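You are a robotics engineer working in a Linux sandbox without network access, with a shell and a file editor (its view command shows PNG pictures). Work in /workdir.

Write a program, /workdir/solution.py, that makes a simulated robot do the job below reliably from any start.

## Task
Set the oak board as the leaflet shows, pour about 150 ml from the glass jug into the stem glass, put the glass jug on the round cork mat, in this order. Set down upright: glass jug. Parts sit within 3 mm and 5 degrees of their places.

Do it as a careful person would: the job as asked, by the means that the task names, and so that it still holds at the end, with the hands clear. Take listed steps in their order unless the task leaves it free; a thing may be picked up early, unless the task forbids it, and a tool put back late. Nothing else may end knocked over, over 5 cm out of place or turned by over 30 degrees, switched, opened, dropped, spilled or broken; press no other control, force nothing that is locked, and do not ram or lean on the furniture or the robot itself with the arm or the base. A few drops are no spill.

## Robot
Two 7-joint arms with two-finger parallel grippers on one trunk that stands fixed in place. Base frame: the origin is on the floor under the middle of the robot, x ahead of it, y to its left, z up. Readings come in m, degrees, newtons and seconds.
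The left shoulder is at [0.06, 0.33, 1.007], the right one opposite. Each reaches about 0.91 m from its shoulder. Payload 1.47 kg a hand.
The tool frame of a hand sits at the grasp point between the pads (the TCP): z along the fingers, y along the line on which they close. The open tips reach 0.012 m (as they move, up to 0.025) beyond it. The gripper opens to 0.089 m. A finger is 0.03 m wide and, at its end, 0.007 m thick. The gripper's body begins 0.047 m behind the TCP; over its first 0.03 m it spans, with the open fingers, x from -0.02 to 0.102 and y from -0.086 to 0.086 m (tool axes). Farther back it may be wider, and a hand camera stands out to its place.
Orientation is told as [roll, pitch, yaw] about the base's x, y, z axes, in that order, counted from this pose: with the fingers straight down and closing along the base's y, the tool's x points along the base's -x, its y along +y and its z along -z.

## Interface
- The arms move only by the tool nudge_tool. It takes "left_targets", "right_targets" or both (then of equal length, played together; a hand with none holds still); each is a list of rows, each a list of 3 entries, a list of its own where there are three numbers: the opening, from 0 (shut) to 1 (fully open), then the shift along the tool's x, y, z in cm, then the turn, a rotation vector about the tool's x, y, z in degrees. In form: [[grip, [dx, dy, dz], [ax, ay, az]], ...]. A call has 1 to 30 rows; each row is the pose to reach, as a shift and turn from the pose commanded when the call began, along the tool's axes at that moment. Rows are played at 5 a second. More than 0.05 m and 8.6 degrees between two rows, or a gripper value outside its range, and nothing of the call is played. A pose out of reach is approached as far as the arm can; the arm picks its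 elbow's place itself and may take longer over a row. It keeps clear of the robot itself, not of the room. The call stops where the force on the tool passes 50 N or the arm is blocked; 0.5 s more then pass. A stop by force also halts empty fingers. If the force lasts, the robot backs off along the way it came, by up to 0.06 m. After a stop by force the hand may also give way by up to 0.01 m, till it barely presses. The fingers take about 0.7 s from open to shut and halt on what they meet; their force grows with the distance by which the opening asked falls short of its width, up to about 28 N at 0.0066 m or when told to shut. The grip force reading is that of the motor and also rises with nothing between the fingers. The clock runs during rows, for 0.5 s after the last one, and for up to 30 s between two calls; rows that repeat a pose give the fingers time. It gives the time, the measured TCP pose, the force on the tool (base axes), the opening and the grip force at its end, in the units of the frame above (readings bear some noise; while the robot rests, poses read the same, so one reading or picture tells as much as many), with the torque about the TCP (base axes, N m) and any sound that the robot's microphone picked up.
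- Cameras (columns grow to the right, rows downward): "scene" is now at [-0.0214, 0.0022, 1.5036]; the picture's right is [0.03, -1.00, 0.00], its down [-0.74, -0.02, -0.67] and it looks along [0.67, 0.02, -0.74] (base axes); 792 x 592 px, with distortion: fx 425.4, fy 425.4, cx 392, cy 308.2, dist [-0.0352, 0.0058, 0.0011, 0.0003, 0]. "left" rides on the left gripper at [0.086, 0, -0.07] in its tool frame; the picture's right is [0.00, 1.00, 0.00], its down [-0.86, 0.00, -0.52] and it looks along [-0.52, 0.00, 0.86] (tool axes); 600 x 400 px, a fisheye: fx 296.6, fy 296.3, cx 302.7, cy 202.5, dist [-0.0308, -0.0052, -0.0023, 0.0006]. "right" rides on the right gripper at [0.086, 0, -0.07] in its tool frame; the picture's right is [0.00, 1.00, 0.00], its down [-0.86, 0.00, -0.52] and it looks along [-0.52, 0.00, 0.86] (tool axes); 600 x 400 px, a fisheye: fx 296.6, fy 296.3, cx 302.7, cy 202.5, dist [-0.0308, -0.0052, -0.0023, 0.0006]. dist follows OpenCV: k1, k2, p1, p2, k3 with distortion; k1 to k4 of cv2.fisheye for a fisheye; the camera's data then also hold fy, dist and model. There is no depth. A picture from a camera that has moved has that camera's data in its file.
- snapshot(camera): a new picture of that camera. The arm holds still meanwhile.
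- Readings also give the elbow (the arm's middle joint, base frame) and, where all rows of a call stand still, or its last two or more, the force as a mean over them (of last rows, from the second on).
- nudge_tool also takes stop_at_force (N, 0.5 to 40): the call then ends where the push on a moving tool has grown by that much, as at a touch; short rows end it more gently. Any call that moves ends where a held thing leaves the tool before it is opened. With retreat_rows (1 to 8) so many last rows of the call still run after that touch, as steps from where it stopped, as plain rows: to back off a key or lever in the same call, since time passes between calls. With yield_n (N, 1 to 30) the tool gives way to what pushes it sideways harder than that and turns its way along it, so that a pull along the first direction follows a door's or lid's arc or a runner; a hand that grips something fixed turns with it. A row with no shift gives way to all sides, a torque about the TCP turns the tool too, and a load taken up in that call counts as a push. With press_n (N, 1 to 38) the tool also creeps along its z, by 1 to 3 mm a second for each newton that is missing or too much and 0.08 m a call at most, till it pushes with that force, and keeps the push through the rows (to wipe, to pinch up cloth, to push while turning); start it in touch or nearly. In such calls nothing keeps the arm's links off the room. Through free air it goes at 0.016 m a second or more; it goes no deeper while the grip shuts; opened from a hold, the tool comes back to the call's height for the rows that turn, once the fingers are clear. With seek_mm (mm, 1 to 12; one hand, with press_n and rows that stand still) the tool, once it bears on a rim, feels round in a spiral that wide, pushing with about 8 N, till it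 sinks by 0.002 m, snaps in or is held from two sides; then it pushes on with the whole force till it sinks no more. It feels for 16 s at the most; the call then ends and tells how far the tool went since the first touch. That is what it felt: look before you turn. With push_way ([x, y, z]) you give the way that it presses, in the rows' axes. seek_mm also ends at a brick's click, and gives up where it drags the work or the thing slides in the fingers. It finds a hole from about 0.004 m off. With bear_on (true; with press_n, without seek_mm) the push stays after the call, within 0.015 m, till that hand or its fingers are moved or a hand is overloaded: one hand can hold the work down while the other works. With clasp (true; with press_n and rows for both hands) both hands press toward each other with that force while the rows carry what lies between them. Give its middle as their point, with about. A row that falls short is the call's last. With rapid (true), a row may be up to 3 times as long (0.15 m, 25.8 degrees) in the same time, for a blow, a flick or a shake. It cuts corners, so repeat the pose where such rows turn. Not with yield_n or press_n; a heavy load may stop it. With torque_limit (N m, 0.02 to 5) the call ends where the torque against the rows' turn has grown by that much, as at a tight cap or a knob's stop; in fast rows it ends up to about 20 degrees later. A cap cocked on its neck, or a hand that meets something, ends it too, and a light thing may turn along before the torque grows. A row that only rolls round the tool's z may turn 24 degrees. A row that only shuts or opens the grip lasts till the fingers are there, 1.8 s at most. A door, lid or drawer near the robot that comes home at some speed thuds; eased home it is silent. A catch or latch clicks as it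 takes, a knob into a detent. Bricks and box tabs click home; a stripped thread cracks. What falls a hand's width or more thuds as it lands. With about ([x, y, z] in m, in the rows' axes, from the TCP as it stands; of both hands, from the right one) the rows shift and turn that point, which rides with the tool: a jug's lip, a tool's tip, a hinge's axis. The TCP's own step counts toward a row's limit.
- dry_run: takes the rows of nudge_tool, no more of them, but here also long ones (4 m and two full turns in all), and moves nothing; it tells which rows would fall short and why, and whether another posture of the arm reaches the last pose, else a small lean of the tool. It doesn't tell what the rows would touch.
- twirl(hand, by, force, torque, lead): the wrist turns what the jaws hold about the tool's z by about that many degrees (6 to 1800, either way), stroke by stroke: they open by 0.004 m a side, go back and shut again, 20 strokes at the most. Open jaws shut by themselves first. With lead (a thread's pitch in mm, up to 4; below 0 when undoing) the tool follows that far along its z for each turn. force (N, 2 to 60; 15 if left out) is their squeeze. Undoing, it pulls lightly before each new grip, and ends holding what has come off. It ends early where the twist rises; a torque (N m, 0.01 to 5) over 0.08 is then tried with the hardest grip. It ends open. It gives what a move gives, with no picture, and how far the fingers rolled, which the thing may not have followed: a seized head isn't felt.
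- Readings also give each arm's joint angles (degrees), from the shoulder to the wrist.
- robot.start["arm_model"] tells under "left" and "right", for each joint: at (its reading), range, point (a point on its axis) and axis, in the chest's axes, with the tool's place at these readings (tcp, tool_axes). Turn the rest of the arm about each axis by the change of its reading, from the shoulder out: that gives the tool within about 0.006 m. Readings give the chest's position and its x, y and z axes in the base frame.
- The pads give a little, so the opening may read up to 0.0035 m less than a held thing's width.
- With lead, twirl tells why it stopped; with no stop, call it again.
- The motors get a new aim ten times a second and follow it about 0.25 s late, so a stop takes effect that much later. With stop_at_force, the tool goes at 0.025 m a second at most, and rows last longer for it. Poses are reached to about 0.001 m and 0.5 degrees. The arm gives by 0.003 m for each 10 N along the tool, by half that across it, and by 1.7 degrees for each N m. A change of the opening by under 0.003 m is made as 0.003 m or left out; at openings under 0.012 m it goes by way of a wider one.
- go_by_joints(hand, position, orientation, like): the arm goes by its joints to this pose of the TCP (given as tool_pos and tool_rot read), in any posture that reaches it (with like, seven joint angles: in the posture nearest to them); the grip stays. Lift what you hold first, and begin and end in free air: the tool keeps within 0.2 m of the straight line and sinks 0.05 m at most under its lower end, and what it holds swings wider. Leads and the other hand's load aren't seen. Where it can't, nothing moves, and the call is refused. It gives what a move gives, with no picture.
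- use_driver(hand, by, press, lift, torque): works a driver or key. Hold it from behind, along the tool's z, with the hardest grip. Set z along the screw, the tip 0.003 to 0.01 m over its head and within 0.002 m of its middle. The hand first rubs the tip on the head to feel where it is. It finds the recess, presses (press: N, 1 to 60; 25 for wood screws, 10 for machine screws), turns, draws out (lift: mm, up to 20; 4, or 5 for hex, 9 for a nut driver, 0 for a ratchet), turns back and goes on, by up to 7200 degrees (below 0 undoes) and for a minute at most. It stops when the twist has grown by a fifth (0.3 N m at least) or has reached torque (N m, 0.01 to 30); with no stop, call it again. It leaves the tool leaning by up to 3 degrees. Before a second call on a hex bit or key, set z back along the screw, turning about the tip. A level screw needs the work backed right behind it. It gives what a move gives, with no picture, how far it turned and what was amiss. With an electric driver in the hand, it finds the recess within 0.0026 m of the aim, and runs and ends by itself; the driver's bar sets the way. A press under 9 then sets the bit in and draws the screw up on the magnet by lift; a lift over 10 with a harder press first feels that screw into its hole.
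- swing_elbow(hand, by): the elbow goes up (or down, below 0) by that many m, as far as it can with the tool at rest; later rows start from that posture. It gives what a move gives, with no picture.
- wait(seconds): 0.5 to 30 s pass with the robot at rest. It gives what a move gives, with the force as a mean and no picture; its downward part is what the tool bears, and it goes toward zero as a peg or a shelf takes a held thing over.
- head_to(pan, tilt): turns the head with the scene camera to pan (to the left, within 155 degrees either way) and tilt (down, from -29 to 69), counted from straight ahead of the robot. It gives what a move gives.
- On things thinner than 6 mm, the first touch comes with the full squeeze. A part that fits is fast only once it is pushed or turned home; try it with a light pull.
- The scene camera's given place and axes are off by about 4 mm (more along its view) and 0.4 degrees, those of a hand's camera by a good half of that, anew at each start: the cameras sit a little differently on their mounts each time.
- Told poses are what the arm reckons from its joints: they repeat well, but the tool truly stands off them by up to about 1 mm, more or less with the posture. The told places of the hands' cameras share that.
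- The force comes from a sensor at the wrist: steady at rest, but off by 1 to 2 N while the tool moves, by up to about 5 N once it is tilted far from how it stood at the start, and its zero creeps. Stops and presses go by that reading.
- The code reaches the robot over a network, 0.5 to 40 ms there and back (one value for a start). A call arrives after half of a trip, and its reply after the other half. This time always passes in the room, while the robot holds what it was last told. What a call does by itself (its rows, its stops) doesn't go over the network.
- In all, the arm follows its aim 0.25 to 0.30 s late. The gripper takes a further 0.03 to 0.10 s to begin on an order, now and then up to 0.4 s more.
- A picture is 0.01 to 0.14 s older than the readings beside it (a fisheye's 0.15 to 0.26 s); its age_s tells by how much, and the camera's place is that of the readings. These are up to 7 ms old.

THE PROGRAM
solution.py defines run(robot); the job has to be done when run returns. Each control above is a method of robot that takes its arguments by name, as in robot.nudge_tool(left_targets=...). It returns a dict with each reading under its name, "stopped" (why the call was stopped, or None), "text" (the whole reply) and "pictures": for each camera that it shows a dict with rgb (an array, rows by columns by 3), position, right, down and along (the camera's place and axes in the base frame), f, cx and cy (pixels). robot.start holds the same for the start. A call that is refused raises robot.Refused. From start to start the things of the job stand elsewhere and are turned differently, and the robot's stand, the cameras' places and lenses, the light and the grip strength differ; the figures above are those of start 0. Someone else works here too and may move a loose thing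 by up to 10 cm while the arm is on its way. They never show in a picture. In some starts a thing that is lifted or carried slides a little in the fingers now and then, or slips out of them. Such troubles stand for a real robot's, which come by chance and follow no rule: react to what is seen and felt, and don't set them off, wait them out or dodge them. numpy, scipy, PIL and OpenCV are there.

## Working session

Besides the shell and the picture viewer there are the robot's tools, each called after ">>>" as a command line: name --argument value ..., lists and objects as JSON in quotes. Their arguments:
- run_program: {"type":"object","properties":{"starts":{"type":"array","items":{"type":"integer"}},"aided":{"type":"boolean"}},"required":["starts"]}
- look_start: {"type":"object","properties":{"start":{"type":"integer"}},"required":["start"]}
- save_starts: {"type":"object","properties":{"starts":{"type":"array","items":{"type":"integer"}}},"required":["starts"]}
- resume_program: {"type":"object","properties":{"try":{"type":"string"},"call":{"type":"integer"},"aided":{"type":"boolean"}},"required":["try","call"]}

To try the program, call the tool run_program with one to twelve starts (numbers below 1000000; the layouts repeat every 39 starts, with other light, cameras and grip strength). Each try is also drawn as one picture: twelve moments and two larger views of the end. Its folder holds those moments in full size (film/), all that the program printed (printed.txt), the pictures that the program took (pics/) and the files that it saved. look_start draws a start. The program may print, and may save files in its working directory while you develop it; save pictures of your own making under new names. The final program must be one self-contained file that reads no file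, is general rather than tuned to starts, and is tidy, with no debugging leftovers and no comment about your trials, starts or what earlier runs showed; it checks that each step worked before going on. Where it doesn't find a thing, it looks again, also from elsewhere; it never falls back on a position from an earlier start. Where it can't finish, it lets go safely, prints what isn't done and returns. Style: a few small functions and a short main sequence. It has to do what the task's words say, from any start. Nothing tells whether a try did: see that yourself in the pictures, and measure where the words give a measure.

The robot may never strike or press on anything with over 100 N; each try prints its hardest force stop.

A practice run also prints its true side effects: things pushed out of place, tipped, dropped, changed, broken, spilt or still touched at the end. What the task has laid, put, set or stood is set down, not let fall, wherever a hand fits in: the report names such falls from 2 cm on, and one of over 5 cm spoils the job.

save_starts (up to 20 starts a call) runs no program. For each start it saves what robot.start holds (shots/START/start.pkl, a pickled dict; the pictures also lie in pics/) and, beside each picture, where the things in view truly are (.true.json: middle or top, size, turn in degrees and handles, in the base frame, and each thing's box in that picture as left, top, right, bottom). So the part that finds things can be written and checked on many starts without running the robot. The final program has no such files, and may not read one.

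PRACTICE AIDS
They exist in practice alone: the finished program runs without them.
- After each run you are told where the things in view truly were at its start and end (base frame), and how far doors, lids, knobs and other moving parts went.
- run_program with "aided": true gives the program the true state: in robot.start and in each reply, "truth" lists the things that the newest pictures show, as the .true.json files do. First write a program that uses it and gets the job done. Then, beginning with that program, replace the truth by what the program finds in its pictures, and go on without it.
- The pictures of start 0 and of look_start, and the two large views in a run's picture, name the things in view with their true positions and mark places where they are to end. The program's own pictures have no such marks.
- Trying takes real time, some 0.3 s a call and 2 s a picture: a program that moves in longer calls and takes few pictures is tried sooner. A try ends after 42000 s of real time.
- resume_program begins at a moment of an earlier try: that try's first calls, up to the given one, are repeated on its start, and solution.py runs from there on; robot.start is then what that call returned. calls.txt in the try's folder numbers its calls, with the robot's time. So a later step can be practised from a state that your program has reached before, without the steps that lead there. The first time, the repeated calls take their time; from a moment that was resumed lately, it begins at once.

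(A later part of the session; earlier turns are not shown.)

```bash
cd /workdir && cat src/30_arm.py src/35_motion.py src/50_plan.py
```

```text
# ---------------------------------------------------------------- the arms

FULL_OPENING, SLACK, ROOM = 0.089, 0.012, 0.025  # slack: by how much the fingers open beyond a thing; room: kept on the way
LENS = shift(0.086, 0, -0.07) @ turn("y", -31.13) @ turn("z", 90)
EASY_JOINTS = np.radians([[-70, 110], [-60, 95], [-50, 50], [25, 160], [-130, 130], [-80, 165], [0, 0]])
TRUNK = [Solid(shift(-0.1, 0, 1.1), (0.09, 0.5)), Solid(shift(-0.04, 0, 1.5), (0.1, 0.08)),
         Solid(shift(0.06, 0.33, 0.9), (0.085, 0.18)), Solid(shift(0.06, -0.33, 0.9), (0.085, 0.18))]


def tip_reach(opening):
    """How far the fingertips stand beyond the TCP; they swing on links 55 mm long."""
    return np.sqrt(0.055 ** 2 - (opening / 2 - 0.009) ** 2) - 0.03


def hand_balls(opening):
    """Balls that fill the fingers, their links, the body, the camera and the flange, in the tool frame."""
    y, z = opening / 2, tip_reach(opening)
    half = [(x, y + r, z - back, r) for back, r in ((0.003, 0.0035), (0.014, 0.0055), (0.025, 0.006), (0.036, 0.006))
            for x in (r - 0.016, 0, 0.016 - r)]
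    half += [(0, y + 0.016, z - 0.052, 0.017), (0, 0.8 * y + 0.037, z - 0.072, 0.017), (0, y / 2 + 0.045, -0.08, 0.016),
             (0, 0.028, -0.069, 0.026), (0, 0.025, -0.1, 0.032)]
    middle = [(0, 0, -0.069, 0.026), (0.09, 0, -0.086, 0.026), (0.055, 0, -0.105, 0.016), (-0.04, 0, -0.098, 0.028),
              (0, 0, -0.14, 0.05), (0, 0, -0.2, 0.05), (0, 0, -0.25, 0.055)]
    return np.vstack([half, np.multiply(half, (1, -1, 1, 1)), middle])


class Chain:
    """Kinematics of one arm, for stacks of joint angles (radians)."""

    def __init__(self, start, side):
        model = start["arm_model"][side]
        self.chest = pose(Rotation.from_matrix(np.transpose(start["chest axes"])).as_rotvec(), start["chest position"])
        self.zero, self.limits = np.radians(model["at"]), np.radians(model["range"])
        self.points, self.axes = np.array(model["point"]), unit(np.array(model["axis"]))
        self.tool = pose(Rotation.from_matrix(np.transpose(model["tool_axes"])).as_rotvec(), model["tcp"])
        self.samples = np.random.default_rng(0).uniform(*EASY_JOINTS.T, (40000, 7))
        self.index = cKDTree(self.key(self.forward(self.samples)[0]))

    @staticmethod
    def key(tools):
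        return np.concatenate([tools[..., :3, 3] - 0.25 * tools[..., :3, 2], 0.2 * tools[..., :3, 2]], -1)

    def forward(self, q):
        """The tool's pose, and each joint's point and axis."""
        rot, origin = np.broadcast_to(self.chest[:3, :3], q.shape[:-1] + (3, 3)), self.chest[:3, 3]
        points, axes = [], []
        for j, (point, axis) in enumerate(zip(self.points, self.axes)):
            points.append(rot @ point + origin)
            axes.append(rot @ axis)
            angle, cross = (q[..., j] - self.zero[j])[..., None, None], np.cross(np.eye(3), axis)
            rot = rot @ (np.eye(3) + np.sin(angle) * cross + (1 - np.cos(angle)) * (cross @ cross))
            origin = points[-1] - rot @ point
        frame = pose(place=origin)
        frame[..., :3, :3] = rot
        return frame @ self.tool, np.stack(points, -2), np.stack(axes, -2)

    def solve(self, q, goals, rounds=2):
        """The least change of q that reaches the goals, as the controller picks it, and whether it does."""
        for left in range(rounds, -1, -1):
            tools, points, axes = self.forward(q)
            miss = np.concatenate([goals[..., :3, 3] - tools[..., :3, 3], 0.3 * rotvec_of(goals @ inv(tools))], -1)
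            if not left:
                return q, norm(miss, axis=-1) < 0.001
            rows = np.concatenate([np.cross(axes, tools[..., None, :3, 3] - points), 0.3 * axes], -1)
            step = (rows @ np.linalg.solve(np.swapaxes(rows, -1, -2) @ rows + 2e-5 * np.eye(6), miss[..., None]))[..., 0]
            q = q + step / np.maximum(1, np.abs(step).max(-1, keepdims=True) / 0.5)

    def postures(self, goals, count=10):
        """Several postures for each goal, and which of them reach it."""
        q = self.samples[self.index.query(self.key(goals), count)[1]]
        tools, _, axes = self.forward(q)
        goals = goals[..., None, :, :]
        q[..., 6] = np.sum(rotvec_of(goals @ inv(tools)) * axes[..., 6, :], -1)
        q, reached = self.solve(q, goals, 7)
        return (q + np.pi) % (2 * np.pi) - np.pi, reached

    def follow(self, q, path):
        """The postures along a path of tool poses, and whether all of it is reached without a lurch."""
        trail, good = [q], True
        for goal in path:
            q, reached = self.solve(q, goal)
            good = good & reached & (np.abs(q - trail[-1]).max(-1) < 0.35)
            trail.append(q)
        return np.array(trail), good

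    def strain(self, q):
        """How awkward a posture is: near a joint's end, stretched, or with the elbow swung far over."""
        room = np.degrees(np.minimum(q - self.limits[:, 0], self.limits[:, 1] - q).min(-1))
        room = np.minimum(room, np.degrees(q[..., 3]) - 24)
        return np.where(room < 4, np.inf, (np.maximum(0, 25 - room) / 18) ** 2 + 0.2 * q[..., 2] ** 2 + 0.05 * q[..., 4] ** 2)

    def balls(self, q):
        """Balls that fill the upper arm (the first two), the forearm and the wrist."""
        _, points, axes = self.forward(q)
        shoulder, elbow, wrist = points[..., 1, :], points[..., 3, :], points[..., 5, :]
        bend = wrist + axes[..., 4, :] * 0.7 * np.sum((elbow - wrist) * axes[..., 4, :], -1, keepdims=True)
        centres = [(shoulder + points[..., 2, :]) / 2, elbow, bend, (2 * bend + wrist) / 3, (bend + 2 * wrist) / 3, wrist]
        radii = np.broadcast_to([[0.09], [0.095], [0.07], [0.06], [0.075], [0.075]], q.shape[:-1] + (6, 1))
        return np.concatenate([np.stack(centres, -2), radii], -1)



def finger_outline():
    """Edges of the open fingers that stand against the background in the hand's own picture."""
    edges = np.array([[(15, 50.9, 10.5), (15, 47.4, 10.5)], [(11, 44.4, 10.35), (-11, 44.4, 10.35)],
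                      [(-15, 44.75, 8), (-15, 44.75, -22)], [(15, 52.1, 0), (15, 52.1, 10)],
                      [(15, 53.05, -22), (15, 53.05, -7)]])
    return Drawing([(*line(a / 1000, b / 1000, int(norm(b - a))), DARKER)
                    for a, b in [*edges, *edges[:, ::-1] * (1, -1, 1)]], faint=0.2)


class Arm:
    """One arm with its gripper and its camera."""

    def __init__(self, robot, side):
        self.robot, self.side, self.chain = robot, side, Chain(robot.start, side)
        self.outward, self.dice = 1 if side == "left" else -1, np.random.default_rng(0)
        self.opening, self.held, self.hold, self.visited = FULL_OPENING, None, None, []
        self.read(robot.start)
        sight = View(robot.start["pictures"][side]), finger_outline()
        error, _ = align([sight], lambda x, *_: inv(LENS @ nudge_of(x)), [0.002] * 3 + [0.2] * 3, WIDE)
        self.lens = LENS @ nudge_of(error)

    def read(self, reply):
        turned = Rotation.from_euler("xyz", reply[f"{self.side}_tool_rot"], degrees=True)
        self.tool = pose(turned.as_rotvec(), reply[f"{self.side}_tool_pos"]) @ turn("y", 180)
        self.q, self.width = np.radians(reply[f"{self.side}_joint angles"]), reply[f"{self.side}_width"]
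        self.squeeze, stopped = reply[f"{self.side}_finger_force"], reply.get("stopped")
        if self.held and ("left the tool" in (stopped or "") or self.width < 0.003):
            lost, self.held = self.held, None
            lost.pose = self.tool @ self.hold
            raise Trouble(f"the {lost.name} slipped out of the hand", lost)
        return stopped

    def wait(self):
        """Come to rest. Gives the force of the grip."""
        self.read(self.robot.wait(seconds=0.5))
        return self.squeeze

    def play(self, path, **options):
        """Run through the poses, five a second. Tells why it stopped, if it did."""
        for first in range(0, len(path), 30):
            rows = [[min(self.opening / FULL_OPENING, 1), list(100 * step[:3, 3]), list(np.degrees(rotvec_of(step)))]
                    for step in inv(self.tool) @ path[first:first + 30]]
            stopped = self.read(self.robot.nudge_tool(**{f"{self.side}_targets": rows}, **options))
            if stopped or apart(self.tool, path[:first + 30][-1])[0] > 0.008:
                return stopped or "out of reach"

    def move(self, *corners, length=0.02, angle=6.0, **options):
        """Go in straight legs through free air and come to rest."""
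        stopped = self.play([*steps([self.tool, *corners], length, angle), corners[-1], corners[-1]], **options)
        far, wide = apart(self.tool, corners[-1])
        if stopped or far > 0.005 or wide > 3:
            raise Trouble(f"the {self.side} hand fell {1000 * far:.0f} mm and {wide:.0f} degrees short ({stopped})")

    def grip(self, opening):
        self.opening = opening
        self.play([self.tool] * 3)

    def close_on(self, thing, width, grasp):
        """Grip a thing; a soft one step by step, until the fingers just feel it. The pads centre it between them."""
        for squeeze, enough in zip(thing.squeezes, np.linspace(0.65, 0.2, len(thing.squeezes))):
            self.grip(max(0, width - squeeze))
            if np.mean([self.wait() for _ in range(3)]) > enough and abs(self.width - width) < 0.002 + width / 10:
                off = inv(self.tool) @ thing.pose @ grasp
                self.held, self.hold = thing, pose(rotvec_of(off) * (0, 1, 0), off[:3, 3] * (1, 0, 1)) @ inv(grasp)
                return
            self.grip(max(width, self.width) + self.dice.uniform(0.005, SLACK))
        raise Trouble(f"the fingers did not find the {thing.name}")

    def foot(self):
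        return (self.tool @ self.hold)[:3, 3]

    def steer(self, foot, length=0.002, **options):
        """Shift the held thing so that its foot comes to that point. Gives how far above that it ends."""
        goal = pose(place=foot - self.foot()) @ self.tool
        self.play(steps([self.tool, goal], length), **options)
        self.wait()
        return self.foot()[2] - foot[2]

    def load(self):
        return carry_balls(self.hold, self.held.balls()) if self.held else np.zeros((0, 4))

    def balls(self, q, hand=None):
        hand = np.vstack([hand_balls(self.width), self.load()]) if hand is None else hand
        return np.concatenate([self.chain.balls(q), carry_balls(self.chain.forward(q)[0], hand)], -2)

    def solids(self):
        hand = hand_balls(self.width)
        rough = np.vstack([(0, 0, 0, 0.02 + self.width / 2), hand[hand[:, 3] > 0.01] + (0, 0, 0, 0.008), self.load()])
        return as_solids(self.balls(self.q, rough))

    def gap(self, q, solids, hand=None):
        balls = self.balls(q, hand)
        return np.minimum(clearance(solids, balls), clearance(TRUNK, balls[..., 2:, :]))

    def leg_gap(self, a, b, solids):
        """The least gap on joint moves from a to b; negative where the tool strays further than the robot lets it."""
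        share = np.linspace(0, 1, 28)[:, None, None]
        trail = a + (b - a) * share
        if not trail.size:
            return np.zeros(0)
        places = self.chain.forward(trail)[0][..., :3, 3]
        stray = norm(places - places[0] - (places[-1] - places[0]) * share, axis=-1).max(0)
        sink = places[[0, -1], :, 2].min(0) - places[..., 2].min(0)
        return np.where((stray < 0.18) & (sink < 0.04), self.gap(trail, solids).min(0), -1)

    def route(self, q, solids, wary):
        """Postures that lead to q by joint moves well clear of the solids (if wary, of the soft ones too), or None."""
        ends = np.array([self.q, q])
        balls = self.balls(ends)
        solids = [solid for solid in solids if not solid.soft or wary and clearance([solid], balls).min() > ROOM]
        margin = min(ROOM, *self.gap(ends, solids) - 0.003)
        if self.leg_gap(self.q, q[None], solids)[0] > margin:
            return [q]
        for spread in (0.15, 0.25, 0.35, 0.5, 0.7, 0.7):
            vias = self.q + (q - self.q) * self.dice.uniform(0, 1, (100, 1)) + self.dice.normal(0, spread, (100, 7))
            vias = np.vstack([vias, *self.visited[-6:]])
            vias = vias[np.isfinite(self.chain.strain(vias)) & (self.gap(vias, solids) > margin)]
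            a, b = grid(np.flatnonzero(self.leg_gap(self.q, vias, solids) > margin), np.flatnonzero(self.leg_gap(vias, q, solids) > margin))
            length = norm(vias[a] - self.q, axis=1) + norm(vias[b] - vias[a], axis=1) + norm(q - vias[b], axis=1) + 2 * (a != b)
            pairs = np.column_stack([a, b])[np.argsort(length)[:100]]
            pairs = pairs[self.leg_gap(vias[pairs[:, 0]], vias[pairs[:, 1]], solids) > margin]
            if len(pairs):
                return [*vias[list(dict.fromkeys(pairs[0]))], q]

    def swing(self, q, splits=3):
        """One joint move; what the robot refuses as a whole is asked for in halves."""
        goal = self.chain.forward(q)[0]
        angles = Rotation.from_rotvec(rotvec_of(goal @ turn("y", 180))).as_euler("xyz", degrees=True)
        try:
            stopped = self.read(self.robot.go_by_joints(hand=self.side, position=list(goal[:3, 3]),
                                                        orientation=list(angles), like=list(np.degrees(q))))
        except self.robot.Refused as refusal:
            stopped = self.swing((self.q + q) / 2, splits - 1) or self.swing(q, splits - 1) if splits else refusal
        if stopped:
            raise Trouble(f"the {self.side} arm did not get there ({stopped})")

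    def jump(self, postures, solids):
        """Go to the first of the postures to which there is a free way."""
        route = next(filter(None, (self.route(q, solids, wary) for q in postures for wary in (True, False))), None)
        if route is None:
            raise Trouble(f"no free way for the {self.side} arm")
        for q in route:
            self.visited.append(self.q)
            self.swing(q)
        self.wait()

    def reach(self, goals, solids, cost=0.0):
        """Go to whichever of the goals comes easiest."""
        q, reached = self.chain.postures(goals, 4)
        cost = np.reshape(cost, (-1, 1)) + self.chain.strain(q) + 0.4 * np.abs(q - self.q).max(-1)
        able = reached & np.isfinite(cost)
        hard = [solid for solid in solids if not solid.soft]
        able[able] = self.gap(q[able], hard) > ROOM + 0.005
        q, cost = q[able], cost[able] + 3 * (self.gap(q[able], solids) < ROOM + 0.005)
        some = np.argsort(cost)[np.unique(np.int32(np.linspace(0, 1, 60, endpoint=False)[:len(q)] ** 2 * len(q)))]
        blocked = self.leg_gap(self.q, q[some], hard) < ROOM
        self.jump([*q[some[np.argsort(cost[some] + 1.5 * blocked)[:9:3]]], *q[some[~blocked][:1]]], solids)

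    def rest(self, solids):
        goals = shift(0.45, 0.5 * self.outward, 1.1) @ hand_turn(np.arange(0, 360, 45), 90)
        if not self.held and apart(self.tool, goals[0])[0] > 0.02:
            self.reach(goals, solids)

    def mask(self, view):
        balls = np.vstack([carry_balls(self.tool, hand_balls(self.width)), self.chain.balls(self.q)])
        for part in np.split(balls, [12, 14, 17, 29, 31, *range(34, len(balls))]):
            view.hide(part)

    def look(self):
        view = View(self.robot.snapshot(camera=self.side)["pictures"][self.side])
        view.pose = self.tool @ self.lens
        self.mask(view)
        return view

    def peek(self, spot, reach, elevation, solids, across=()):
        """A picture of the spot from about that distance and elevation, with little in the way, and across those directions."""
        heading, higher, further, roll = grid(np.arange(-120, 121, 15), (0, 12, 24), (1, 1.35, 1.8, 2.4), (0, 90, 180, 270))
        cameras = pose(place=spot) @ hand_turn(heading, elevation + higher, roll) @ shift(z=-reach * further)
        sights = cameras[:, :3, 2]
        lines = np.insert(spot - sights[:, None] * np.arange(0.02, 0.2, 0.015)[:, None], 3, 0.02, 2)
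        tall = [solid for solid in solids if not solid.soft and distance(solid, spot) > 0 and solid.pose[2, 3] > TABLE + 0.015]
        hidden = clearance(tall, lines[:, :, None]) < 0
        alike = sum(np.abs(sights @ unit(direction)) ** 3 for direction in across)
        tools = cameras @ turn("x", -6) @ inv(LENS)
        low = tools[:, 2, 3] < 2 * spot[2] - TABLE + 0.02
        self.reach(tools, solids, higher / 20 + 2 * further + np.minimum(0.6 * hidden.sum(1), 3) + 5 * alike + low + self.dice.uniform(0, 0.5, len(low)))
        return self.look()


# ---------------------------------------------------------------- choosing grips and ways

SPINS = turn("z", np.arange(0, 360, 15))
BACK, RISE, LIFT = shift(z=-0.06), shift(z=0.07), shift(z=0.12)
Plan = namedtuple("Plan", "cost arm width placed grasp posture")


def way_in(grasps):
    """From above, along the fingers to the grasps, then straight up. Setting down goes the other way."""
    return np.concatenate([[RISE @ grasps @ BACK], steps([RISE @ grasps @ BACK, grasps @ BACK, grasps, LIFT @ grasps], 0.031)])


def way_over(start, end):
    """The corners of a way over the top of all that stands on the board."""
    start, end = np.broadcast_arrays(start, end)
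    return [start, *(shift(z=TABLE + 0.31 - low[..., 2, 3]) @ low for low in (start, end)), end]


def appraise(table, arm, thing, width, paths, posture=None):
    """What each path costs (infinite if the arm can't follow it freely), and the posture to begin it in."""
    floor, uprights = table.floor(), table.uprights(thing)
    hand = np.vstack([hand_balls(width)[np.r_[:9, 17:26]], hand_balls(width + SLACK)])
    hand[:, 3] += 0.005 * (hand[:, 3] > 0.02)
    cost, starts, live = np.zeros(paths.shape[1]), np.zeros((paths.shape[1], 7)), np.arange(paths.shape[1])
    for step in np.argsort(paths[:, 0, 2, 3]):
        balls = carry_balls(paths[step, live], hand)
        gap = np.where(clearance(floor, balls, 0.002) > 0.001, clearance(uprights, balls), 0)
        cost[live] = np.maximum(cost[live], (0.03 if step in (0, len(paths) - 1) else 0.012) / np.maximum(gap, 1e-6))
        live = live[gap > 0.003]
    out = np.full(len(cost), np.inf)
    if len(live):
        if posture is None:
            q, reached = arm.chain.postures(paths[0, live], 3)
            posture = q[np.arange(len(q)), np.argmin(np.where(reached, arm.chain.strain(q), np.inf), 1)]
        starts[live] = posture
        trail, good = arm.chain.follow(starts[live], paths[:, live])
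        good &= arm.gap(trail[::2], floor + uprights, hand[-3:]).min(0) > 0.02
        out[live] = np.where(good, cost[live] + arm.chain.strain(trail).max(0), np.inf)
    return out + arm.dice.uniform(0, 0.7 * table.setbacks, len(out)), starts  # after setbacks, other ways get their turn


def carrying(table, arm, width, grasps, placed, tools):
    """What it costs to carry the jug upright to paths of tool poses (steps by grasps by choices) and along them,
    from where it is placed, or else from where the hand is."""
    first = arm.tool[None, None, None] if placed is None else way_in(placed @ grasps[:, None])
    paths = np.concatenate([first + 0 * tools[0], steps(way_over(first[-1], tools[0]), 0.03, 8), tools])
    cost, _ = appraise(table, arm, table.jug, width, paths.reshape(len(paths), -1, 4, 4), arm.q if placed is None else None)
    return cost.reshape(len(grasps), -1)


def stand_off(thing, width, grasps):
    """How far over the floor of its hole a thing has to be let go, since the fingers don't fit in."""
    balls = carry_balls(grasps, hand_balls(width))
    return np.clip(HOLE_DEPTH + 0.002 - (balls[..., 2] - balls[..., 3]).min(-1), 0.002, thing.drop)


def setting_down(table, thing, goals, arm, width, grasps, placed=None):
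    """For each grasp and goal: what it costs to set the thing down so, and the posture to begin that in."""
    drops = stand_off(thing, width, grasps)[:, None]
    tools = shift(z=drops) @ goals @ grasps[:, None]
    across = 2 * np.maximum(0, 0.2 + arm.outward * tools[..., 1, 2])  # the other hand needs room to watch
    if thing is table.jug:
        return across + carrying(table, arm, width, grasps, placed, way_in(tools)[::-1]), None
    tools = tools.reshape(-1, 4, 4)
    _, first, back = np.unique(np.round(tools * 2000).astype(int), axis=0, return_index=True, return_inverse=True)
    cost, starts = appraise(table, arm, thing, width, way_in(tools[first])[::-1])
    back = back.reshape(len(grasps), -1)
    return across + cost[back] + 150 * drops, starts[back]


def pour_poses(glass, headings, tilts):
    """The jug at these tilts, with its lip over the glass."""
    back, up = np.interp(tilts, (0, 30), (0.06, 0.016)), np.interp(tilts, (30, 45, 60, 85), (0.065, 0.042, 0.029, 0.018))
    tipped = shift(-back, 0, glass.height + up) @ turn("y", tilts) @ shift(-0.045, 0, -Jug.height)
    return pose(place=glass.pose[:3, 3]) @ turn("z", headings) @ tipped[:, None]


def pouring(table, arm, width, grasps, placed=None):
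    """For each grasp and heading of the spout: what it costs to pour so and go on to the cork mat, and the heading."""
    jug, headings = table.jug, np.arange(0, 360, 15)
    jugs = pour_poses(table.glass, headings, np.arange(0, 90, 6))
    gap = clearance(table.uprights(jug, table.glass), carry_balls(jugs, jug.balls())).min(0)
    free, steady = gap > 0.008, (np.abs(grasps[:, 1, 1]) < 0.4) & (grasps[:, 2, 2] > -0.55)  # else it swings between the pads
    cost = np.full((len(grasps), free.sum()), np.inf)
    if free.any() and steady.any():
        last = setting_down(table, jug, table.cork.seat(jug) @ SPINS, arm, width, grasps[steady], placed)[0].min(1, keepdims=True)
        tools = jugs[:, None, free] @ grasps[steady, None]
        cost[steady] = carrying(table, arm, width, grasps[steady], placed, tools) + 0.012 / gap[free] + 0.3 * last
    return cost, headings[free]


def grasps_of(thing, placed, hold):
    """The grips from all sides, one of them the top side, without those where the hand meets the thing itself."""
    top = turn("z", np.degrees(np.arctan2(*-placed[2, 1::-1])) * (tilt_of(placed) > 5))
    grasps = (top @ SPINS[:, None] @ hold.tools).reshape(-1, 4, 4)
    free = clearance(thing.body, carry_balls(grasps, hand_balls(hold.width))) > -0.001
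    for back in (0, 0.015, 0.03):
        free &= clearance(thing.body, carry_balls(grasps @ shift(z=-back), hand_balls(hold.width + SLACK))) > 0.002
    return grasps[free]


def plan_pick(table, thing, lying, afterwards):
    """The best way to take the thing from where it is lying; afterwards tells what the rest then costs."""
    best = Plan(np.inf, *[None] * 5)
    near = table.nearest(lying[:3, 3])
    for arm, hold in product((near, table.other(near)), thing.holds):
        for placed in lying @ thing.ends:
            grasps = grasps_of(thing, placed, hold)
            cost, starts = appraise(table, arm, thing, hold.width, way_in(placed @ grasps))
            cost += 1.5 * (hold is not thing.holds[0])
            able = np.flatnonzero(cost < best.cost)
            if len(able):
                cost[able] += afterwards(arm, hold.width, grasps[able], placed)[0].min(1)
                i = np.argmin(cost)
                best = min(best, Plan(cost[i], arm, hold.width, placed, grasps[i], starts[i]), key=lambda plan: plan.cost)
        if best.cost < 4:
            break
    return best


def plan_guiding(table, thing, sides, goal):
    """How to take a standing thing at its top from one of those sides and move it to the goal, or part of the way; and the steps of that."""
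    grasps, near = (turn("z", sides)[:, None] @ thing.top.tools).reshape(-1, 4, 4), table.nearest(thing.pose[:3, 3])
    whole = np.array([thing.pose, *steps([thing.pose, goal], angle=5)])
    for part, arm in product((1, 2, 4), (near, table.other(near))):
        way = whole[:1 + max(1, len(whole) // part)]
        tools = way[:, None] @ grasps
        cost, starts = appraise(table, arm, thing, thing.top.width, np.concatenate([way_in(tools[0])[:-4], tools, way_in(tools[-1])[-5::-1]]))
        i = np.argmin(cost)
        if np.isfinite(cost[i]):
            return Plan(cost[i], arm, thing.top.width, thing.pose, grasps[i], starts[i]), inv(thing.pose) @ way
    raise Trouble(f"no way to the top of the {thing.name}")
```

```bash
cd /workdir && cat src/38_things.py
```

```text
# ---------------------------------------------------------------- the things of the job

TABLE, BOARD_TOP, HOLE_DEPTH = 0.74, 0.024, 0.014
HOLES = {"sesame jar": (0, 40, 41), "hemp jar": (62, 40, 41), "chia jar": (124, 40, 41), "goji dish": (112, -34, 55),
         "strawberry": (50, -38, 33.5), "scoop": (-4, -38, 13), "glass": (-100, 0, 69.75),
         "red straw": (-44, 56, 8.9), "green straw": (-44, -56, 8.9)}  # x, y and width in mm, as on the leaflet
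LEVEL = np.array([1, 1, 0.02, 0.02, 0.02, 1])  # share of the leeway that a thing has as it slides on the table
Grips = namedtuple("Grips", "width tools")


def grips(width, heights, pitches, inset, aside=0.0, flips=(0, 180)):
    """Tool poses in a thing's frame: its axis, at those heights, lies inset behind the fingertips."""
    height, pitch, flip = grid(heights, pitches, flips)
    return Grips(width, shift(z=height) @ hand_turn(0, pitch) @ shift(aside, 0, inset - tip_reach(width)) @ turn("z", flip))


def drum(radius, bottom, top):
    return Solid(shift(z=(bottom + top) / 2), (radius, (top - bottom) / 2))


def slab(width, depth, height):
    return Solid(shift(z=height / 2), (width / 2, depth / 2, height / 2))


class Thing:
    """Something on the table. Its frame is at its foot, with z along its axis.

    rests: the ways it can lie, as (tilt, height of its middle, number of headings to try).
    leeway: how far a guess of its pose may be off (m and degrees). props: where along it small stands hold it up.
    holds: the grips, best kind first. squeezes: by how much less than its width to shut. wobble: the tilt from which it rights itself.
    ends: its frames that look alike. drop: how far above its seat it may be let go. play: how far from its seat it may show.
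    plain: the share of its outline that shows at the least in close views.
    """
    leeway, props, squeezes, wobble = (0.004, 0.004, 0.004, 6, 6, 6), (), (FULL_OPENING,), 5
    ends, drop, play, plain = np.eye(4)[None], 0.0, 0.003, 0.37

    def __init__(self, name):
        self.name, self.pose = name, None

    def solids(self):
        return [] if self.pose is None else [Solid(self.pose @ part.pose, part.half) for part in self.body]

    def balls(self):
        radius = max(part.half[0] for part in self.body)
        return np.array([(0, 0, z, 1.1 * radius) for z in np.linspace(0.7 * radius, self.height - 0.7 * radius, 9)])

    def middle(self, poses):
        return (poses @ shift(z=self.height / 2))[..., :3, 3]

    def nudged(self, poses, x):
        middle = self.middle(poses)
        return pose(place=middle) @ nudge_of(x) @ pose(place=-middle) @ poses

    def fit(self, views, guess, spans=NARROW, loose=1.0):
        """The pose near the guess whose outline lies on the edges, and the share of the outline that does."""
        x, share = align([(view, self.shape) for view in views],
                         lambda x, view, _: inv(view.pose) @ self.nudged(guess, x), np.multiply(self.leeway, loose), spans)
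        return self.nudged(guess, x), share

    def best_fit(self, views, guesses, loose=1.0):
        """The best of the fits from the guesses; the first guess is the likeliest."""
        fits = [self.fit(views, guess, WIDE, loose) for guess in guesses]
        return max(fits, key=lambda fit: fit[1] + likeness(self.shape, views, fit[0]) / 2 + 0.03 * (fit is fits[0]))

    def score(self, views, poses):
        return likeness(self.shape, views, poses)

    def ways(self):
        """All ways to rest, with the middle over the origin."""
        return np.concatenate([shift(z=middle) @ turn("z", np.arange(count) * 360 / count) @ turn("y", tilt)
                               for tilt, middle, count in self.rests]) @ shift(z=-self.height / 2)

    def search(self, views, spots, hunches=np.zeros((0, 4, 4))):
        """The best fit among the hunches and all ways to rest on the spots."""
        poses = (pose(place=spots)[:, None] @ self.ways()).reshape(-1, 4, 4)
        for count, keep in ((6, 30000), (18, 5000)):
            poses = poses[np.argsort(-likeness(self.shape, views, poses, count))[:keep]]
        poses = poses[np.argsort(-self.score(views, poses))[:1000]]
        marks = np.hstack([self.middle(poses), 0.02 * poses[:, :3, 2], 0.02 * poses[:, :3, 0]])
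        poses = poses[~np.tril(norm(marks - marks[:, None], axis=-1) < 0.02, -1).any(1)][:24]
        dice = np.random.default_rng(0)
        for size in (0.9, 0.7, 0.5, 0.4, 0.3):
            tries = self.nudged(poses, dice.normal(0, self.leeway, (30, 1, 6)) * LEVEL * np.linspace(0, size, 30)[:, None, None])
            poses = tries[likeness(self.shape, views, tries).argmax(0), np.arange(len(poses))]
        return max((self.fit(views, guess) for guess in (*poses, *hunches)),
                   key=lambda fit: self.score(views, fit[0]) * fit[1])

    def study(self, views):
        """Take from close views what a plain fit doesn't tell."""
        if tilt_of(self.pose) < self.wobble:
            self.pose, _ = self.fit(views, upright(self.pose @ shift(z=self.height / 2)) @ shift(z=-self.height / 2),
                                    loose=(1, 1, 1, 0.01, 0.01, 0.01))


class Flat(Thing):
    leeway, plain = (0.005, 0.005, 0.0005, 0.1, 0.1, 2), 0.2

    def seats(self, thing):
        """Whether the thing is at its place."""
        return norm(thing.middle(thing.pose) - thing.middle(self.seat(thing))) < thing.play and tilt_of(thing.pose) < 4.5

    def hole(self, thing):
        """The middle of the rim and the radius of the hole that takes the thing, if there is one."""
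        if thing.name in HOLES:
            return self.seat(thing)[:3, 3] + (0, 0, HOLE_DEPTH), HOLES[thing.name][2] / 2000


class Board(Flat):
    height, rests, body = BOARD_TOP, [(0, BOARD_TOP / 2, 60)], [slab(0.32, 0.16, BOARD_TOP)]
    rims = [(*circle(width / 2000, BOARD_TOP, (x / 1000, y / 1000)), DARKER) for x, y, width in HOLES.values()]
    shape = Plank((*oblong(shift(z=BOARD_TOP), 0.32, 0.16), (3, 0, -6)), rims + 3 * [rim for rim in rims if len(rim[0]) < 20])

    def seat(self, part):
        """Where the part ends; its x points to the board's front edge."""
        x, y, _ = np.divide(HOLES[part.name], 1000)
        return self.pose @ shift(x, y, BOARD_TOP - HOLE_DEPTH) @ turn("z", -90)


class GreyMat(Flat):
    height, rests, body = 0.008, [(0, 0.004, 31)], [slab(0.24, 0.26, 0.008)]
    shape = Drawing([(*oblong(shift(z=0.006), 0.24, 0.26), GREYER)])


class CorkMat(Flat):
    height, rests, body = 0.008, [(0, 0.004, 1)], [drum(0.06, 0, 0.008)]
    shape = Drawing([(*circle(0.061, 0.004), WARMER)], faint=0.03)

    def seat(self, _):
        return self.pose @ shift(z=self.height)


class Leaflet(Thing):
    leeway, plain, sheet = Flat.leeway, Flat.plain, shift(z=0.003) @ turn("x", 60.5) @ shift(y=0.15)
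    height, rests, shape = 0, [(0, 0, 60)], Drawing([(*oblong(sheet, 0.42, 0.3), PALER)])
    body = [Solid(sheet, (0.22, 0.16, 0.01)), Solid(shift(0, 0.12, 0.06), (0.21, 0.06, 0.06))]


class Jar(Thing):
    height, rests, body = 0.0845, [(0, 0.042, 1), (90, 0.02, 18)], [drum(0.02, 0, 0.0845)]
    holds, plain = [grips(0.04, (0.05, 0.062), range(-45, 91, 15), 0.007)], 0.25
    labels = {"sesame jar": (PALER, (0.05, 0.2, 0.38)), "hemp jar": (GREENER, (-0.4, -0.03, -0.05)),
              "chia jar": (DARKER, (-0.68, -0.48, -0.16))}  # contrast to the background, log colour over the cork's

    def __init__(self, name):
        super().__init__(name)
        self.shape = Lathe([([(29, 20.2), (57, 20.2)], self.labels[name][0], LINE, LINE),
                            ([(68, 16.6), (84.5, 17.7)], WARMER, LINE, CAP), ([(11, 16.6), (27, 16.6)], ANY, LINE, OPEN)])
        inside, outside, contrasts = self.shape.probes
        own = np.arange(len(inside)) % 6 < 2  # these set the glass against the jar's own cork, whatever lies behind
        outside[own], contrasts[own] = inside[own] * (0.9, 0.9, 0) + (0, 0, 0.078), (-4, 0, 4)
        inside[own, 2] = np.resize([0.05, 0.05, 0.02, 0.02, 0.06, 0.06], own.sum())

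    def score(self, views, poses):
        """Nothing counts where the label is more like another jar's."""
        points, tint, seen = self.shape.probes[0], 0.0, 1e-6
        for view in views:
            pixels = view.project(carry(self.shape.facing(poses, view.pose[:3, 3]), points))
            colours, free = sample(view.soft, pixels), sample(view.free, pixels).mean(-1, keepdims=True) > 0.8
            label, cork = (np.median(colours[..., part, :], -2) for part in (abs(points[:, 2] - 0.043) < 0.014, points[:, 2] > 0.065))
            tint, seen = tint + free * (label - cork), seen + free
        off = (tint / seen)[..., None, :] - [colour for _, colour in self.labels.values()]
        nearest = norm(off - 0.65 * off.mean(-1, keepdims=True), axis=-1).argmin(-1)
        return super().score(views, poses) * (nearest == list(self.labels).index(self.name))


class Dish(Thing):
    height, rests, body = 0.044, [(0, 0.022, 1), (14, 0.023, 6)], [drum(0.027, 0, 0.044)]
    holds = [grips(0.054, (0.031, 0.038), range(45, 91, 15), 0.008)]
    shape = Lathe([([(4, 23.6), (39, 23.6)], 1.5 * REDDER, LINE, OPEN), ([(0, 27), (44, 27)], ANY, CAP, CAP)], 0.05)


class Strawberry(Thing):
    height, rests = 0.027, [(0, 0.0135, 1), (45, 0.015, 8), (120, 0.012, 8)]
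    body = [drum(0.0145, 0, 0.012), drum(0.0125, 0.012, 0.027)]
    leeway, squeezes = (0.004, 0.004, 0.004, 25, 25, 25), np.linspace(0.0007, 0.0025, 7)
    wobble, drop, play = 20, 0.018, 0.004
    holds = [grips(0.029, (0.008, 0.01), range(-45, 91, 15), 0.004, 0.008), grips(0.025, (0.017,), (90,), 0.001)]
    shape = Lump([([(-0.6, 9.7), (0, 10.5), (2, 12.5), (4, 13.6), (7, 14.2), (12, 13.4), (15.5, 12), (19, 10), (22, 7.7),
                    (25, 4.9), (26.5, 2.6), (27.1, 0.5)], REDDER / 2.2, OPEN, OPEN)], step=0.0005)

    def search(self, views, *where):
        """It is nearly round, so every way that it may lie is fitted."""
        centre = (super().search(views, *where)[0] @ shift(z=0.011))[:3, 3]
        guesses = pose(rotvec_of(self.ways()), centre) @ shift(z=-0.011)
        return max((self.fit(views, guess) for guess in guesses), key=lambda fit: sharpness(self.shape, views, fit[0]))


class Scoop(Thing):
    """The half-open bowl faces along its x."""
    height, rests, body = 0.092, [(88, 0.01, 30)], [drum(0.006, 0, 0.058), drum(0.01, 0.058, 0.092)]
    holds = [grips(0.012, (0.036, 0.04), range(45, 66, 10), 0.006, -0.012, 180),
             grips(0.012, (0.036, 0.04), range(15, 66, 10), 0.006, -0.012),
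             grips(0.012, (0.036, 0.043), range(15, 66, 10), 0.004, -0.015)]
    props, plain, top = (0.015, 0.05), 0.5, grips(0.0204, (0.084,), range(45, 91, 15), 0.007)
    shape = Lathe([([(0, 6), (57, 6), (61, 7.3), (64, 10), (79, 10.2), (92, 9)], (1, 1.5, -0.7), CAP, OPEN)])
    shape.sides[:, 3:] = shape.rings[:, 8:] = ANY  # its colour helps to find it on a mat, but not against the board
    arc = carry(turn("z", np.arange(60, 301, 30)), np.array([(0.009, 0, 0.092)]))[:, 0]
    cut = np.array([(5.2, 8.2, 65), (5.3, 8.8, 79), (4.6, 7.7, 92)]) / 1000
    lip = Drawing([(*polyline(arc, 0.0005), ANY), (*polyline(cut, 0.001), ANY), (*polyline(cut * (1, -1, 1), 0.001), ANY)], 0.15)

    def study(self, views):
        self.pose = max(self.pose @ turn("z", np.arange(0, 360, 1.5)), key=lambda spun: sharpness(self.lip, views, spun))


class Glass(Thing):
    height, rests, plain = 0.17, [(0, 0.085, 1)], 0.29
    body = [drum(0.035, 0, 0.004), drum(0.005, 0, 0.072), drum(0.027, 0.072, 0.085), drum(0.0345, 0.085, 0.17)]
    holds = [grips(0.01, (0.042, 0.05), (15, 25, 35), 0.012), grips(0.069, (0.115,), range(15, 76, 15), 0.012)]
    bowl = np.array([(75.6, 14.6), (79, 21), (88, 28.5), (98, 32.4), (110, 34.3), (122, 34.7), (134, 34.4), (146, 33.4), (170, 31.5)])
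    shape = Lathe([(bowl, HAZY, OPEN, OPEN), ([(12, 4.8), (68, 4.8)], HAZY, OPEN, OPEN),
                   ([(1.3, 34.4), (2, 34.4)], ANY, RIM, OPEN)], 0.02)
    inside = np.array([(74, 4), (75.5, 11), (78, 17), (82, 22.2), (88, 26.6), (98, 30.6), (110, 32.6), (122, 33), (134, 32.7), (170, 29.9)])

    def filling(self, view):
        """The millilitres in it, from how far up its far wall is pink."""
        z, around = np.arange(74, 170, 0.25), np.radians(np.arange(120, 241, 8))[:, None]
        radius = np.interp(z, *self.inside.T)
        wall = np.stack([radius * np.cos(around), radius * np.sin(around), z + 0 * around], -1) / 1000
        pink = sample(view.soft, view.project(carry(self.shape.facing(self.pose, view.pose[:3, 3]), wall))) @ PINKER > 0.3
        level = np.argmax(np.cumsum(pink.mean(0) - 0.55))
        return np.pi * np.sum(radius[:level] ** 2) * 0.25 / 1000


class Straw(Thing):
    height, rests, body = 0.19, [(90, 0.01, 25)], [drum(0.004, 0, 0.19)]
    holds = [grips(0.008, (0.065, 0.08, 0.1), range(10, 71, 10), 0.0065, -0.009, 180),  # the camera has to see its foot
             grips(0.008, (0.12, 0.175), range(10, 81, 10), 0.0065, -0.009, 180),
             grips(0.008, (0.06, 0.09, 0.12, 0.175), range(10, 61, 10), 0.003, -0.015, 180)]
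    leeway, props, plain = (0.003, 0.003, 0.004, 2, 2, 2), (0.042, 0.148), 0.3
    top = grips(0.0122, (0.175,), range(15, 61, 15), 0.014, 0, 180)
    squeezes = (0.0006, 0.0006, 0.0007, 0.0007, 0.0008, 0.0008, 0.0008)
    ends = shift(z=(0, height)) @ turn("x", (0, 180))

    def __init__(self, name, colour):
        super().__init__(name)
        borders = np.r_[0, (12.5 + 15 * np.arange(12)[:, None] + (-2.65, 2.65)).ravel(), 190]
        self.shape = Lathe([([(a, 4), (b, 4)], colour, LINE, LINE) for a, b in borders.reshape(-1, 2)])
        inside, outside, _ = self.shape.probes  # some set the last stripes against where the next ones would be
        inside[::3, 2] = np.resize((0.005, 0.185), len(inside[::3]))
        outside[::3] = inside[::3] + np.sign(inside[::3, 2:] - 0.1) * (0, 0, 0.015)

    def search(self, views, *where):
        """The stripes repeat, so the best fit is also slid along itself."""
        slid = super().search(views, *where)[0] @ shift(z=np.arange(-50, 51) / 1000)
        return self.fit(views, slid[np.argmax(self.score(views, slid))], (2, 1.2, 1.2))

    def study(self, views):
        self.pose = min(self.pose @ self.ends, key=tilt_of)


class Jug(Thing):
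    """The spout points along its x."""
    height, rests, plain, play = 0.12, [(0, 0.06, 1)], 0.33, 0.008
    handle = np.array([(-41, 0, 104), (-60, 0, 103), (-67.5, 0, 95), (-68.3, 0, 52), (-65, 0, 42), (-58, 0, 38), (-39, 0, 29.5)]) / 1000
    body = [drum(0.036, 0, 0.12), drum(0.038, 0.1, 0.12), Solid(shift(0.038, 0, 0.112), (0.01,)),
            *(Solid(pose(place=point), (0.0065,)) for point in polyline(handle, 0.006)[0])]
    holds = [grips(0.072, (0.05, 0.068), (5, 15, 25), 0.012), grips(0.074, (0.09, 0.1), range(45, 91, 15), 0.012)]
    shape = Lathe([([(4, 31.5), (60, 33.2)], 1.5 * REDDER, LINE, OPEN), ([(85, 36.7), (120, 37.9)], HAZY, OPEN, RIM)], 0.03)
    drained = Lathe(4 * [([(4, 31.5), (16, 31.9)], PINKER, LINE, OPEN)] + [([(45, 35.3), (120, 37.9)], HAZY, OPEN, RIM)], 0.03)

    def balls(self):
        return np.vstack([super().balls(), np.insert(self.handle, 3, 0.01, 1)])

    def study(self, views):
        """The handle shows as two thin bright lines."""
        super().study(views)
        spun, shine = self.pose @ turn("z", np.arange(360)), 0.0
        points, tangents = polyline(self.handle, 0.002)
        middles, along = carry(spun, points), carry(pose(rotvec_of(spun)), tangents)
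        for view in views:
            aside = np.multiply.outer((1, -1), unit(np.cross(along, middles - view.pose[:3, 3])))
            inner, on, outer = (sample(view.soft, view.project(middles + r * aside)) @ GLASSY for r in (0.0023, 0.0053, 0.0083))
            ridge = np.clip(np.minimum(on - outer, on - inner + 0.1), -0.1, 0.3)
            shine = shine + np.mean(ridge * sample(view.free, view.project(middles)), (0, 2))
        self.pose = spun[np.argmax(shine)]
```

```bash
cd /workdir && cat src/40_table.py
```

```text
# ---------------------------------------------------------------- keeping track of the table

LEANS = turn("z", np.arange(9) * 45) @ turn("y", 8 * np.sign(np.arange(9)))  # the ways to stand in a hole


class Table:
    """The robot's picture of what stands where."""

    def __init__(self, robot):
        self.robot, self.arms = robot, [Arm(robot, "left"), Arm(robot, "right")]
        self.board, self.leaflet, self.cork = Board("board"), Leaflet("leaflet"), CorkMat("cork mat")
        self.mats = [GreyMat("left mat"), GreyMat("right mat")]
        self.scoop, self.glass, self.jug = Scoop("scoop"), Glass("glass"), Jug("jug")
        self.parts = [Jar("sesame jar"), Jar("hemp jar"), Jar("chia jar"), Dish("goji dish"), Strawberry("strawberry"),
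                      self.scoop, self.glass, Straw("red straw", REDDER), Straw("green straw", GREENER)]
        self.flats, self.loose = [*self.mats, self.cork, self.board], [self.jug, *self.parts]
        self.props, self.head_error, self.setbacks = [], np.eye(4), 0

    def other(self, arm):
        return self.arms[arm is self.arms[0]]

    def holder(self, thing):
        return next((arm for arm in self.arms if arm.held is thing), None)

    def nearest(self, place):
        """The arm on that side, unless it is busy."""
        return min(self.arms, key=lambda arm: (arm.held is not None, -arm.outward * place[1]))

    def standing(self):
        """The loose things that are neither held nor in the board."""
        return [thing for thing in self.loose if thing.pose is not None and not self.holder(thing)
                and (thing is self.jug or not self.board.seats(thing))]

    def floor(self):
        return [Solid(shift(1.2, 0, TABLE - 0.2), (1, 1, 0.2)), *self.props, *(s for flat in self.flats for s in flat.solids())]

    def uprights(self, *without):
        return [solid for thing in (self.leaflet, *self.loose) if thing not in without and not self.holder(thing)
                for solid in thing.solids()]

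    def solids(self, arm):
        """All that an arm has to keep clear of. Tall things that aren't found yet count with all the room they may take,
        and things that stand loose get a wide berth."""
        unknown = [solid for thing, solid in ((self.glass, Solid(shift(0.8, 0, TABLE), (0.55, 1, 0.18))),
                                              (self.leaflet, Solid(shift(1, 0, TABLE), (0.38, 0.4, 0.28)))) if thing.pose is None]
        berths = [Solid(pose(place=middle), (0.1, middle[2] - TABLE - 0.018), True)
                  for middle in (thing.middle(thing.pose) for thing in self.standing())]
        return self.floor() + self.uprights() + self.other(arm).solids() + unknown + berths

    def spots(self, centre, radius, thing, step=0.008):
        """Points on whatever is the ground round the centre, where nothing else stands."""
        across = np.arange(-radius, radius, step)
        spots = np.column_stack(grid(centre[0] + across, centre[1] + across, TABLE))
        spots = spots[(spots[:, 0] > 0.22) & (spots[:, 0] < 1)]
        if thing in self.loose:
            for flat in self.flats:
                spots[clearance(flat.solids(), np.insert(spots, 3, 0.001, 1)[:, None]) < 0, 2] = TABLE + flat.height
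            spots = spots[clearance(self.uprights(thing), np.insert(spots + (0, 0, 0.015), 3, 0.004, 1)[:, None]) > 0]
            spots = spots[distance(Solid(self.leaflet.pose @ shift(y=0.2), (0.21, 0.2, 0.1)), spots) > 0.02]
        return spots

    def parking(self, thing):
        """Some poses in which the thing would rest on a mat with room round it; the cork mat is not for the jug yet, nor for what rolls."""
        across, dice = np.linspace(-0.07, 0.07, 7), self.arms[0].dice
        spots = np.vstack([carry(mat.pose, np.column_stack(grid(across, across, mat.height))) for mat in self.mats]
                          + [self.cork.seat(thing)[:3, 3]] * (thing is not self.jug and not thing.props))
        poses = (pose(place=spots)[:, None] @ thing.ways()).reshape(-1, 4, 4)
        poses = poses @ turn("z", dice.uniform(0, 360, len(poses)))
        room = clearance(self.uprights(thing) + self.props, carry_balls(poses, thing.balls()))
        cost = 0.05 * apart(poses, thing.pose)[0] - room + dice.uniform(0, 0.02, len(poses))
        return poses[room > 0.015][np.argsort(cost[room > 0.015])[:60]]

    def find(self, thing, views, centre, radius):
        hunches = [] if thing.pose is None else [thing.pose]
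        hunches += [self.board.seat(thing)] if thing in self.parts else []
        views = [self.bare(view, thing) for view in views] if thing in self.flats else views
        placed, share = thing.search(views, self.spots(centre, radius, thing, 0.008 if thing in self.loose else 0.012), hunches)
        score = thing.score(views, placed)
        found = min(share, score) > 0.22 and share + score > 0.32 + 1.35 * thing.plain
        if found:
            riders = [part for part in self.parts if thing is self.board and part.pose is not None and thing.seats(part)]
            thing.pose = placed
            for part in riders:
                part.pose = thing.seat(part)
        return found

    def rest(self, *arms):
        for arm in arms or self.arms:
            arm.rest(self.solids(arm))

    def overview(self):
        self.rest()
        view = View(self.robot.snapshot(camera="scene")["pictures"]["scene"])
        view.pose = view.pose @ self.head_error
        for arm in self.arms:
            arm.mask(view)
        return view

    def look_round(self, spot, reach=0.37, elevations=(58, 58, 58), base=None, thing=None):
        """Pictures of a spot from several sides; of a thing at its place on a base, they are set true by that base."""
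        arm, views = self.nearest(spot), []
        self.rest(self.other(arm))
        for elevation in elevations:
            view = arm.peek(spot, reach, elevation, self.solids(arm), [spot - earlier.pose[:3, 3] for earlier in views])
            self.other(arm).mask(view)
            if base:
                view.pose, view.hole = inv(self.anchor([view], base)) @ view.pose, base.hole(thing)
            views.append(view)
        return views

    def survey(self):
        """Find everything: the board from the head, then each side of it from the hands."""
        self.robot.head_to(pan=0, tilt=52)
        above = self.overview()
        if not self.find(self.board, [above], (0.65, 0), 0.3):
            self.seek(self.board)
        centre = self.board.pose[:3, 3]
        sides = [centre + (-0.09, 0.35 * arm.outward, 0.03) for arm in self.arms]
        close = [self.look_round(side) for side in sides]
        self.board.pose, _ = self.board.fit(close[0] + close[1], self.board.pose, WIDE)
        error, _ = align([(above, self.board.shape)], lambda x, *_: inv(above.pose @ nudge_of(x)) @ self.board.pose,
                         [0.004] * 3 + [0.4] * 3, WIDE)
        above.pose, self.head_error = above.pose @ nudge_of(error), self.head_error @ nudge_of(error)
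        both = [above] + close[0] + close[1]
        where = {self.mats[0]: (close[0], sides[0], 0.2), self.mats[1]: (close[1], sides[1], 0.2),
                 self.leaflet: (both, centre + (0.15, 0, 0), 0.17), self.cork: (both, centre - (0.2, 0, 0), 0.25)}
        for thing in (*where, *self.loose):
            side = int(not isinstance(thing, (Jug, Glass, Straw)))
            if not self.find(thing, *where.get(thing, ([above] + close[side], sides[side], 0.33))):
                self.seek(thing)
            heading = np.degrees(np.arctan2(thing.pose[1, 2], thing.pose[0, 2]))
            self.props += [Solid(shift(*(thing.pose @ shift(z=z))[:2, 3], TABLE + 0.01) @ turn("z", heading), (0.005, 0.011, 0.01))
                           for z in thing.props]
        return True

    def seek(self, thing):
        """Look for a thing from above: where it was last, then all over the table."""
        last = [] if thing.pose is None else [thing.middle(thing.pose)[:2]]
        for x, y in (*last, (0.55, 0), (0.6, 0.4), (0.6, -0.4)):
            views = self.look_round(np.array([x, y, TABLE + 0.03]))
            if self.find(thing, views + [self.overview()], (x, y), 0.33):
                return
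        raise Trouble(f"the {thing.name} is nowhere to be seen")

    def follow(self, thing, views, loose=1.0, hunches=()):
        """Correct a thing's pose from new views. Tells whether they show it there."""
        placed, share = thing.best_fit(views, (thing.pose, *hunches), loose)
        if share > thing.plain:
            thing.pose = placed
        return share > thing.plain

    def bare(self, view, thing):
        """The view without what the other loose things may hide of this one."""
        view = copy(view)
        view.free = view.free.copy()
        for other in self.loose:
            arm = self.holder(other)
            if other is not thing and other.pose is not None:
                view.hide(carry_balls(arm.tool @ arm.hold if arm else other.pose, other.balls()))
        return view

    def review(self, views):
        """Check that the loose things which these views show from near by are still in their places."""
        for thing in self.standing():
            near = [self.bare(view, thing) for view in views if apart(view.pose, thing.pose)[0] < 0.45]
            near = [view for view in near if view.shows(carry(thing.pose, thing.shape.probes[1])).mean() > 0.8]
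            if near:
                placed, share = Thing.fit(thing, near, thing.pose, loose=0.5 * LEVEL)
                if share + likeness(thing.shape, near, placed) < 0.35:
                    raise Trouble(f"the {thing.name} is no longer where it was", thing)

    def anchor(self, views, base):
        """The motion by which the base shows off its place in views of one hand: the error of that hand."""
        sights = [(self.bare(view, base), base.shape) for view in views if base]
        if sum(len(trace(view, shape, inv(view.pose) @ base.pose)[0]) for view, shape in sights) < 45:
            return np.eye(4)
        x, share = align(sights, lambda x, view, _: inv(view.pose) @ base.pose @ nudge_of(x),
                         (0.002, 0.002, 0.001, 0.15, 0.15, 0.4), WIDE)
        if share < 0.2 or norm(x[:3]) > 0.007:
            raise Trouble(f"the {base.name} was not seen in its place", base)
        return base.pose @ nudge_of(x) @ inv(base.pose)

    def inspect(self, thing, base=None):
        """Look closely at a thing; near its place on the base, at how it stands to that."""
        for _ in range(3):
            near = base if base and norm((thing.pose - base.seat(thing))[:2, 3]) < 0.02 else None
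            views = self.look_round(thing.middle(thing.pose), 0.14 + thing.height / 2, (35, 35, 65), near, thing)
            seen = self.follow(thing, views, hunches=base.seat(thing) @ LEANS if near and thing.props else ())
            if seen and near or self.find(thing, views, thing.middle(thing.pose), 0.05) or seen:
                thing.study(views)
                return self.review(views)
            self.seek(thing)
        raise Trouble(f"the {thing.name} does not show in close views")


class Watch:
    """Both hands' cameras on a held thing; the other hand's stands at the side, to see it sag and swing between the pads."""

    def __init__(self, table, arm, base, error=np.eye(4)):
        self.table, self.arm, self.helper, self.hole = table, arm, table.other(arm), base and base.hole(arm.held)
        view = self.helper.peek(arm.foot(), 0.12 + arm.held.height / 3, 20, table.solids(self.helper), arm.tool[:3, :3:2].T)
        arm.mask(view)
        self.post, self.shown = error @ inv(table.anchor([view], base)) @ view.pose, False

    def has_slid(self, slack=0.0):
        """Whether an end of the thing is seen further than slack from where it should be. If so, what is seen counts."""
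        arm, thing, views = self.arm, self.arm.held, [self.arm.look(), self.helper.look()]
        arm.mask(views[1])
        views[1].pose, views[0].hole, views[1].hole = self.post, self.hole, self.hole
        sag, swing = grid((0, -0.006, -0.012, -0.018), (0, -6, 6)) if slack else np.zeros((2, 1))
        seen, share = thing.best_fit([self.table.bare(view, thing) for view in views], shift(z=sag) @ arm.tool @ turn("y", swing) @ arm.hold)
        self.shown = share > thing.plain
        slid = self.shown and norm(carry(seen - arm.tool @ arm.hold, np.outer((0, thing.height), (0, 0, 1))), axis=1).max() > slack
        if slid:
            arm.hold = inv(arm.tool) @ seen
        return slid
```

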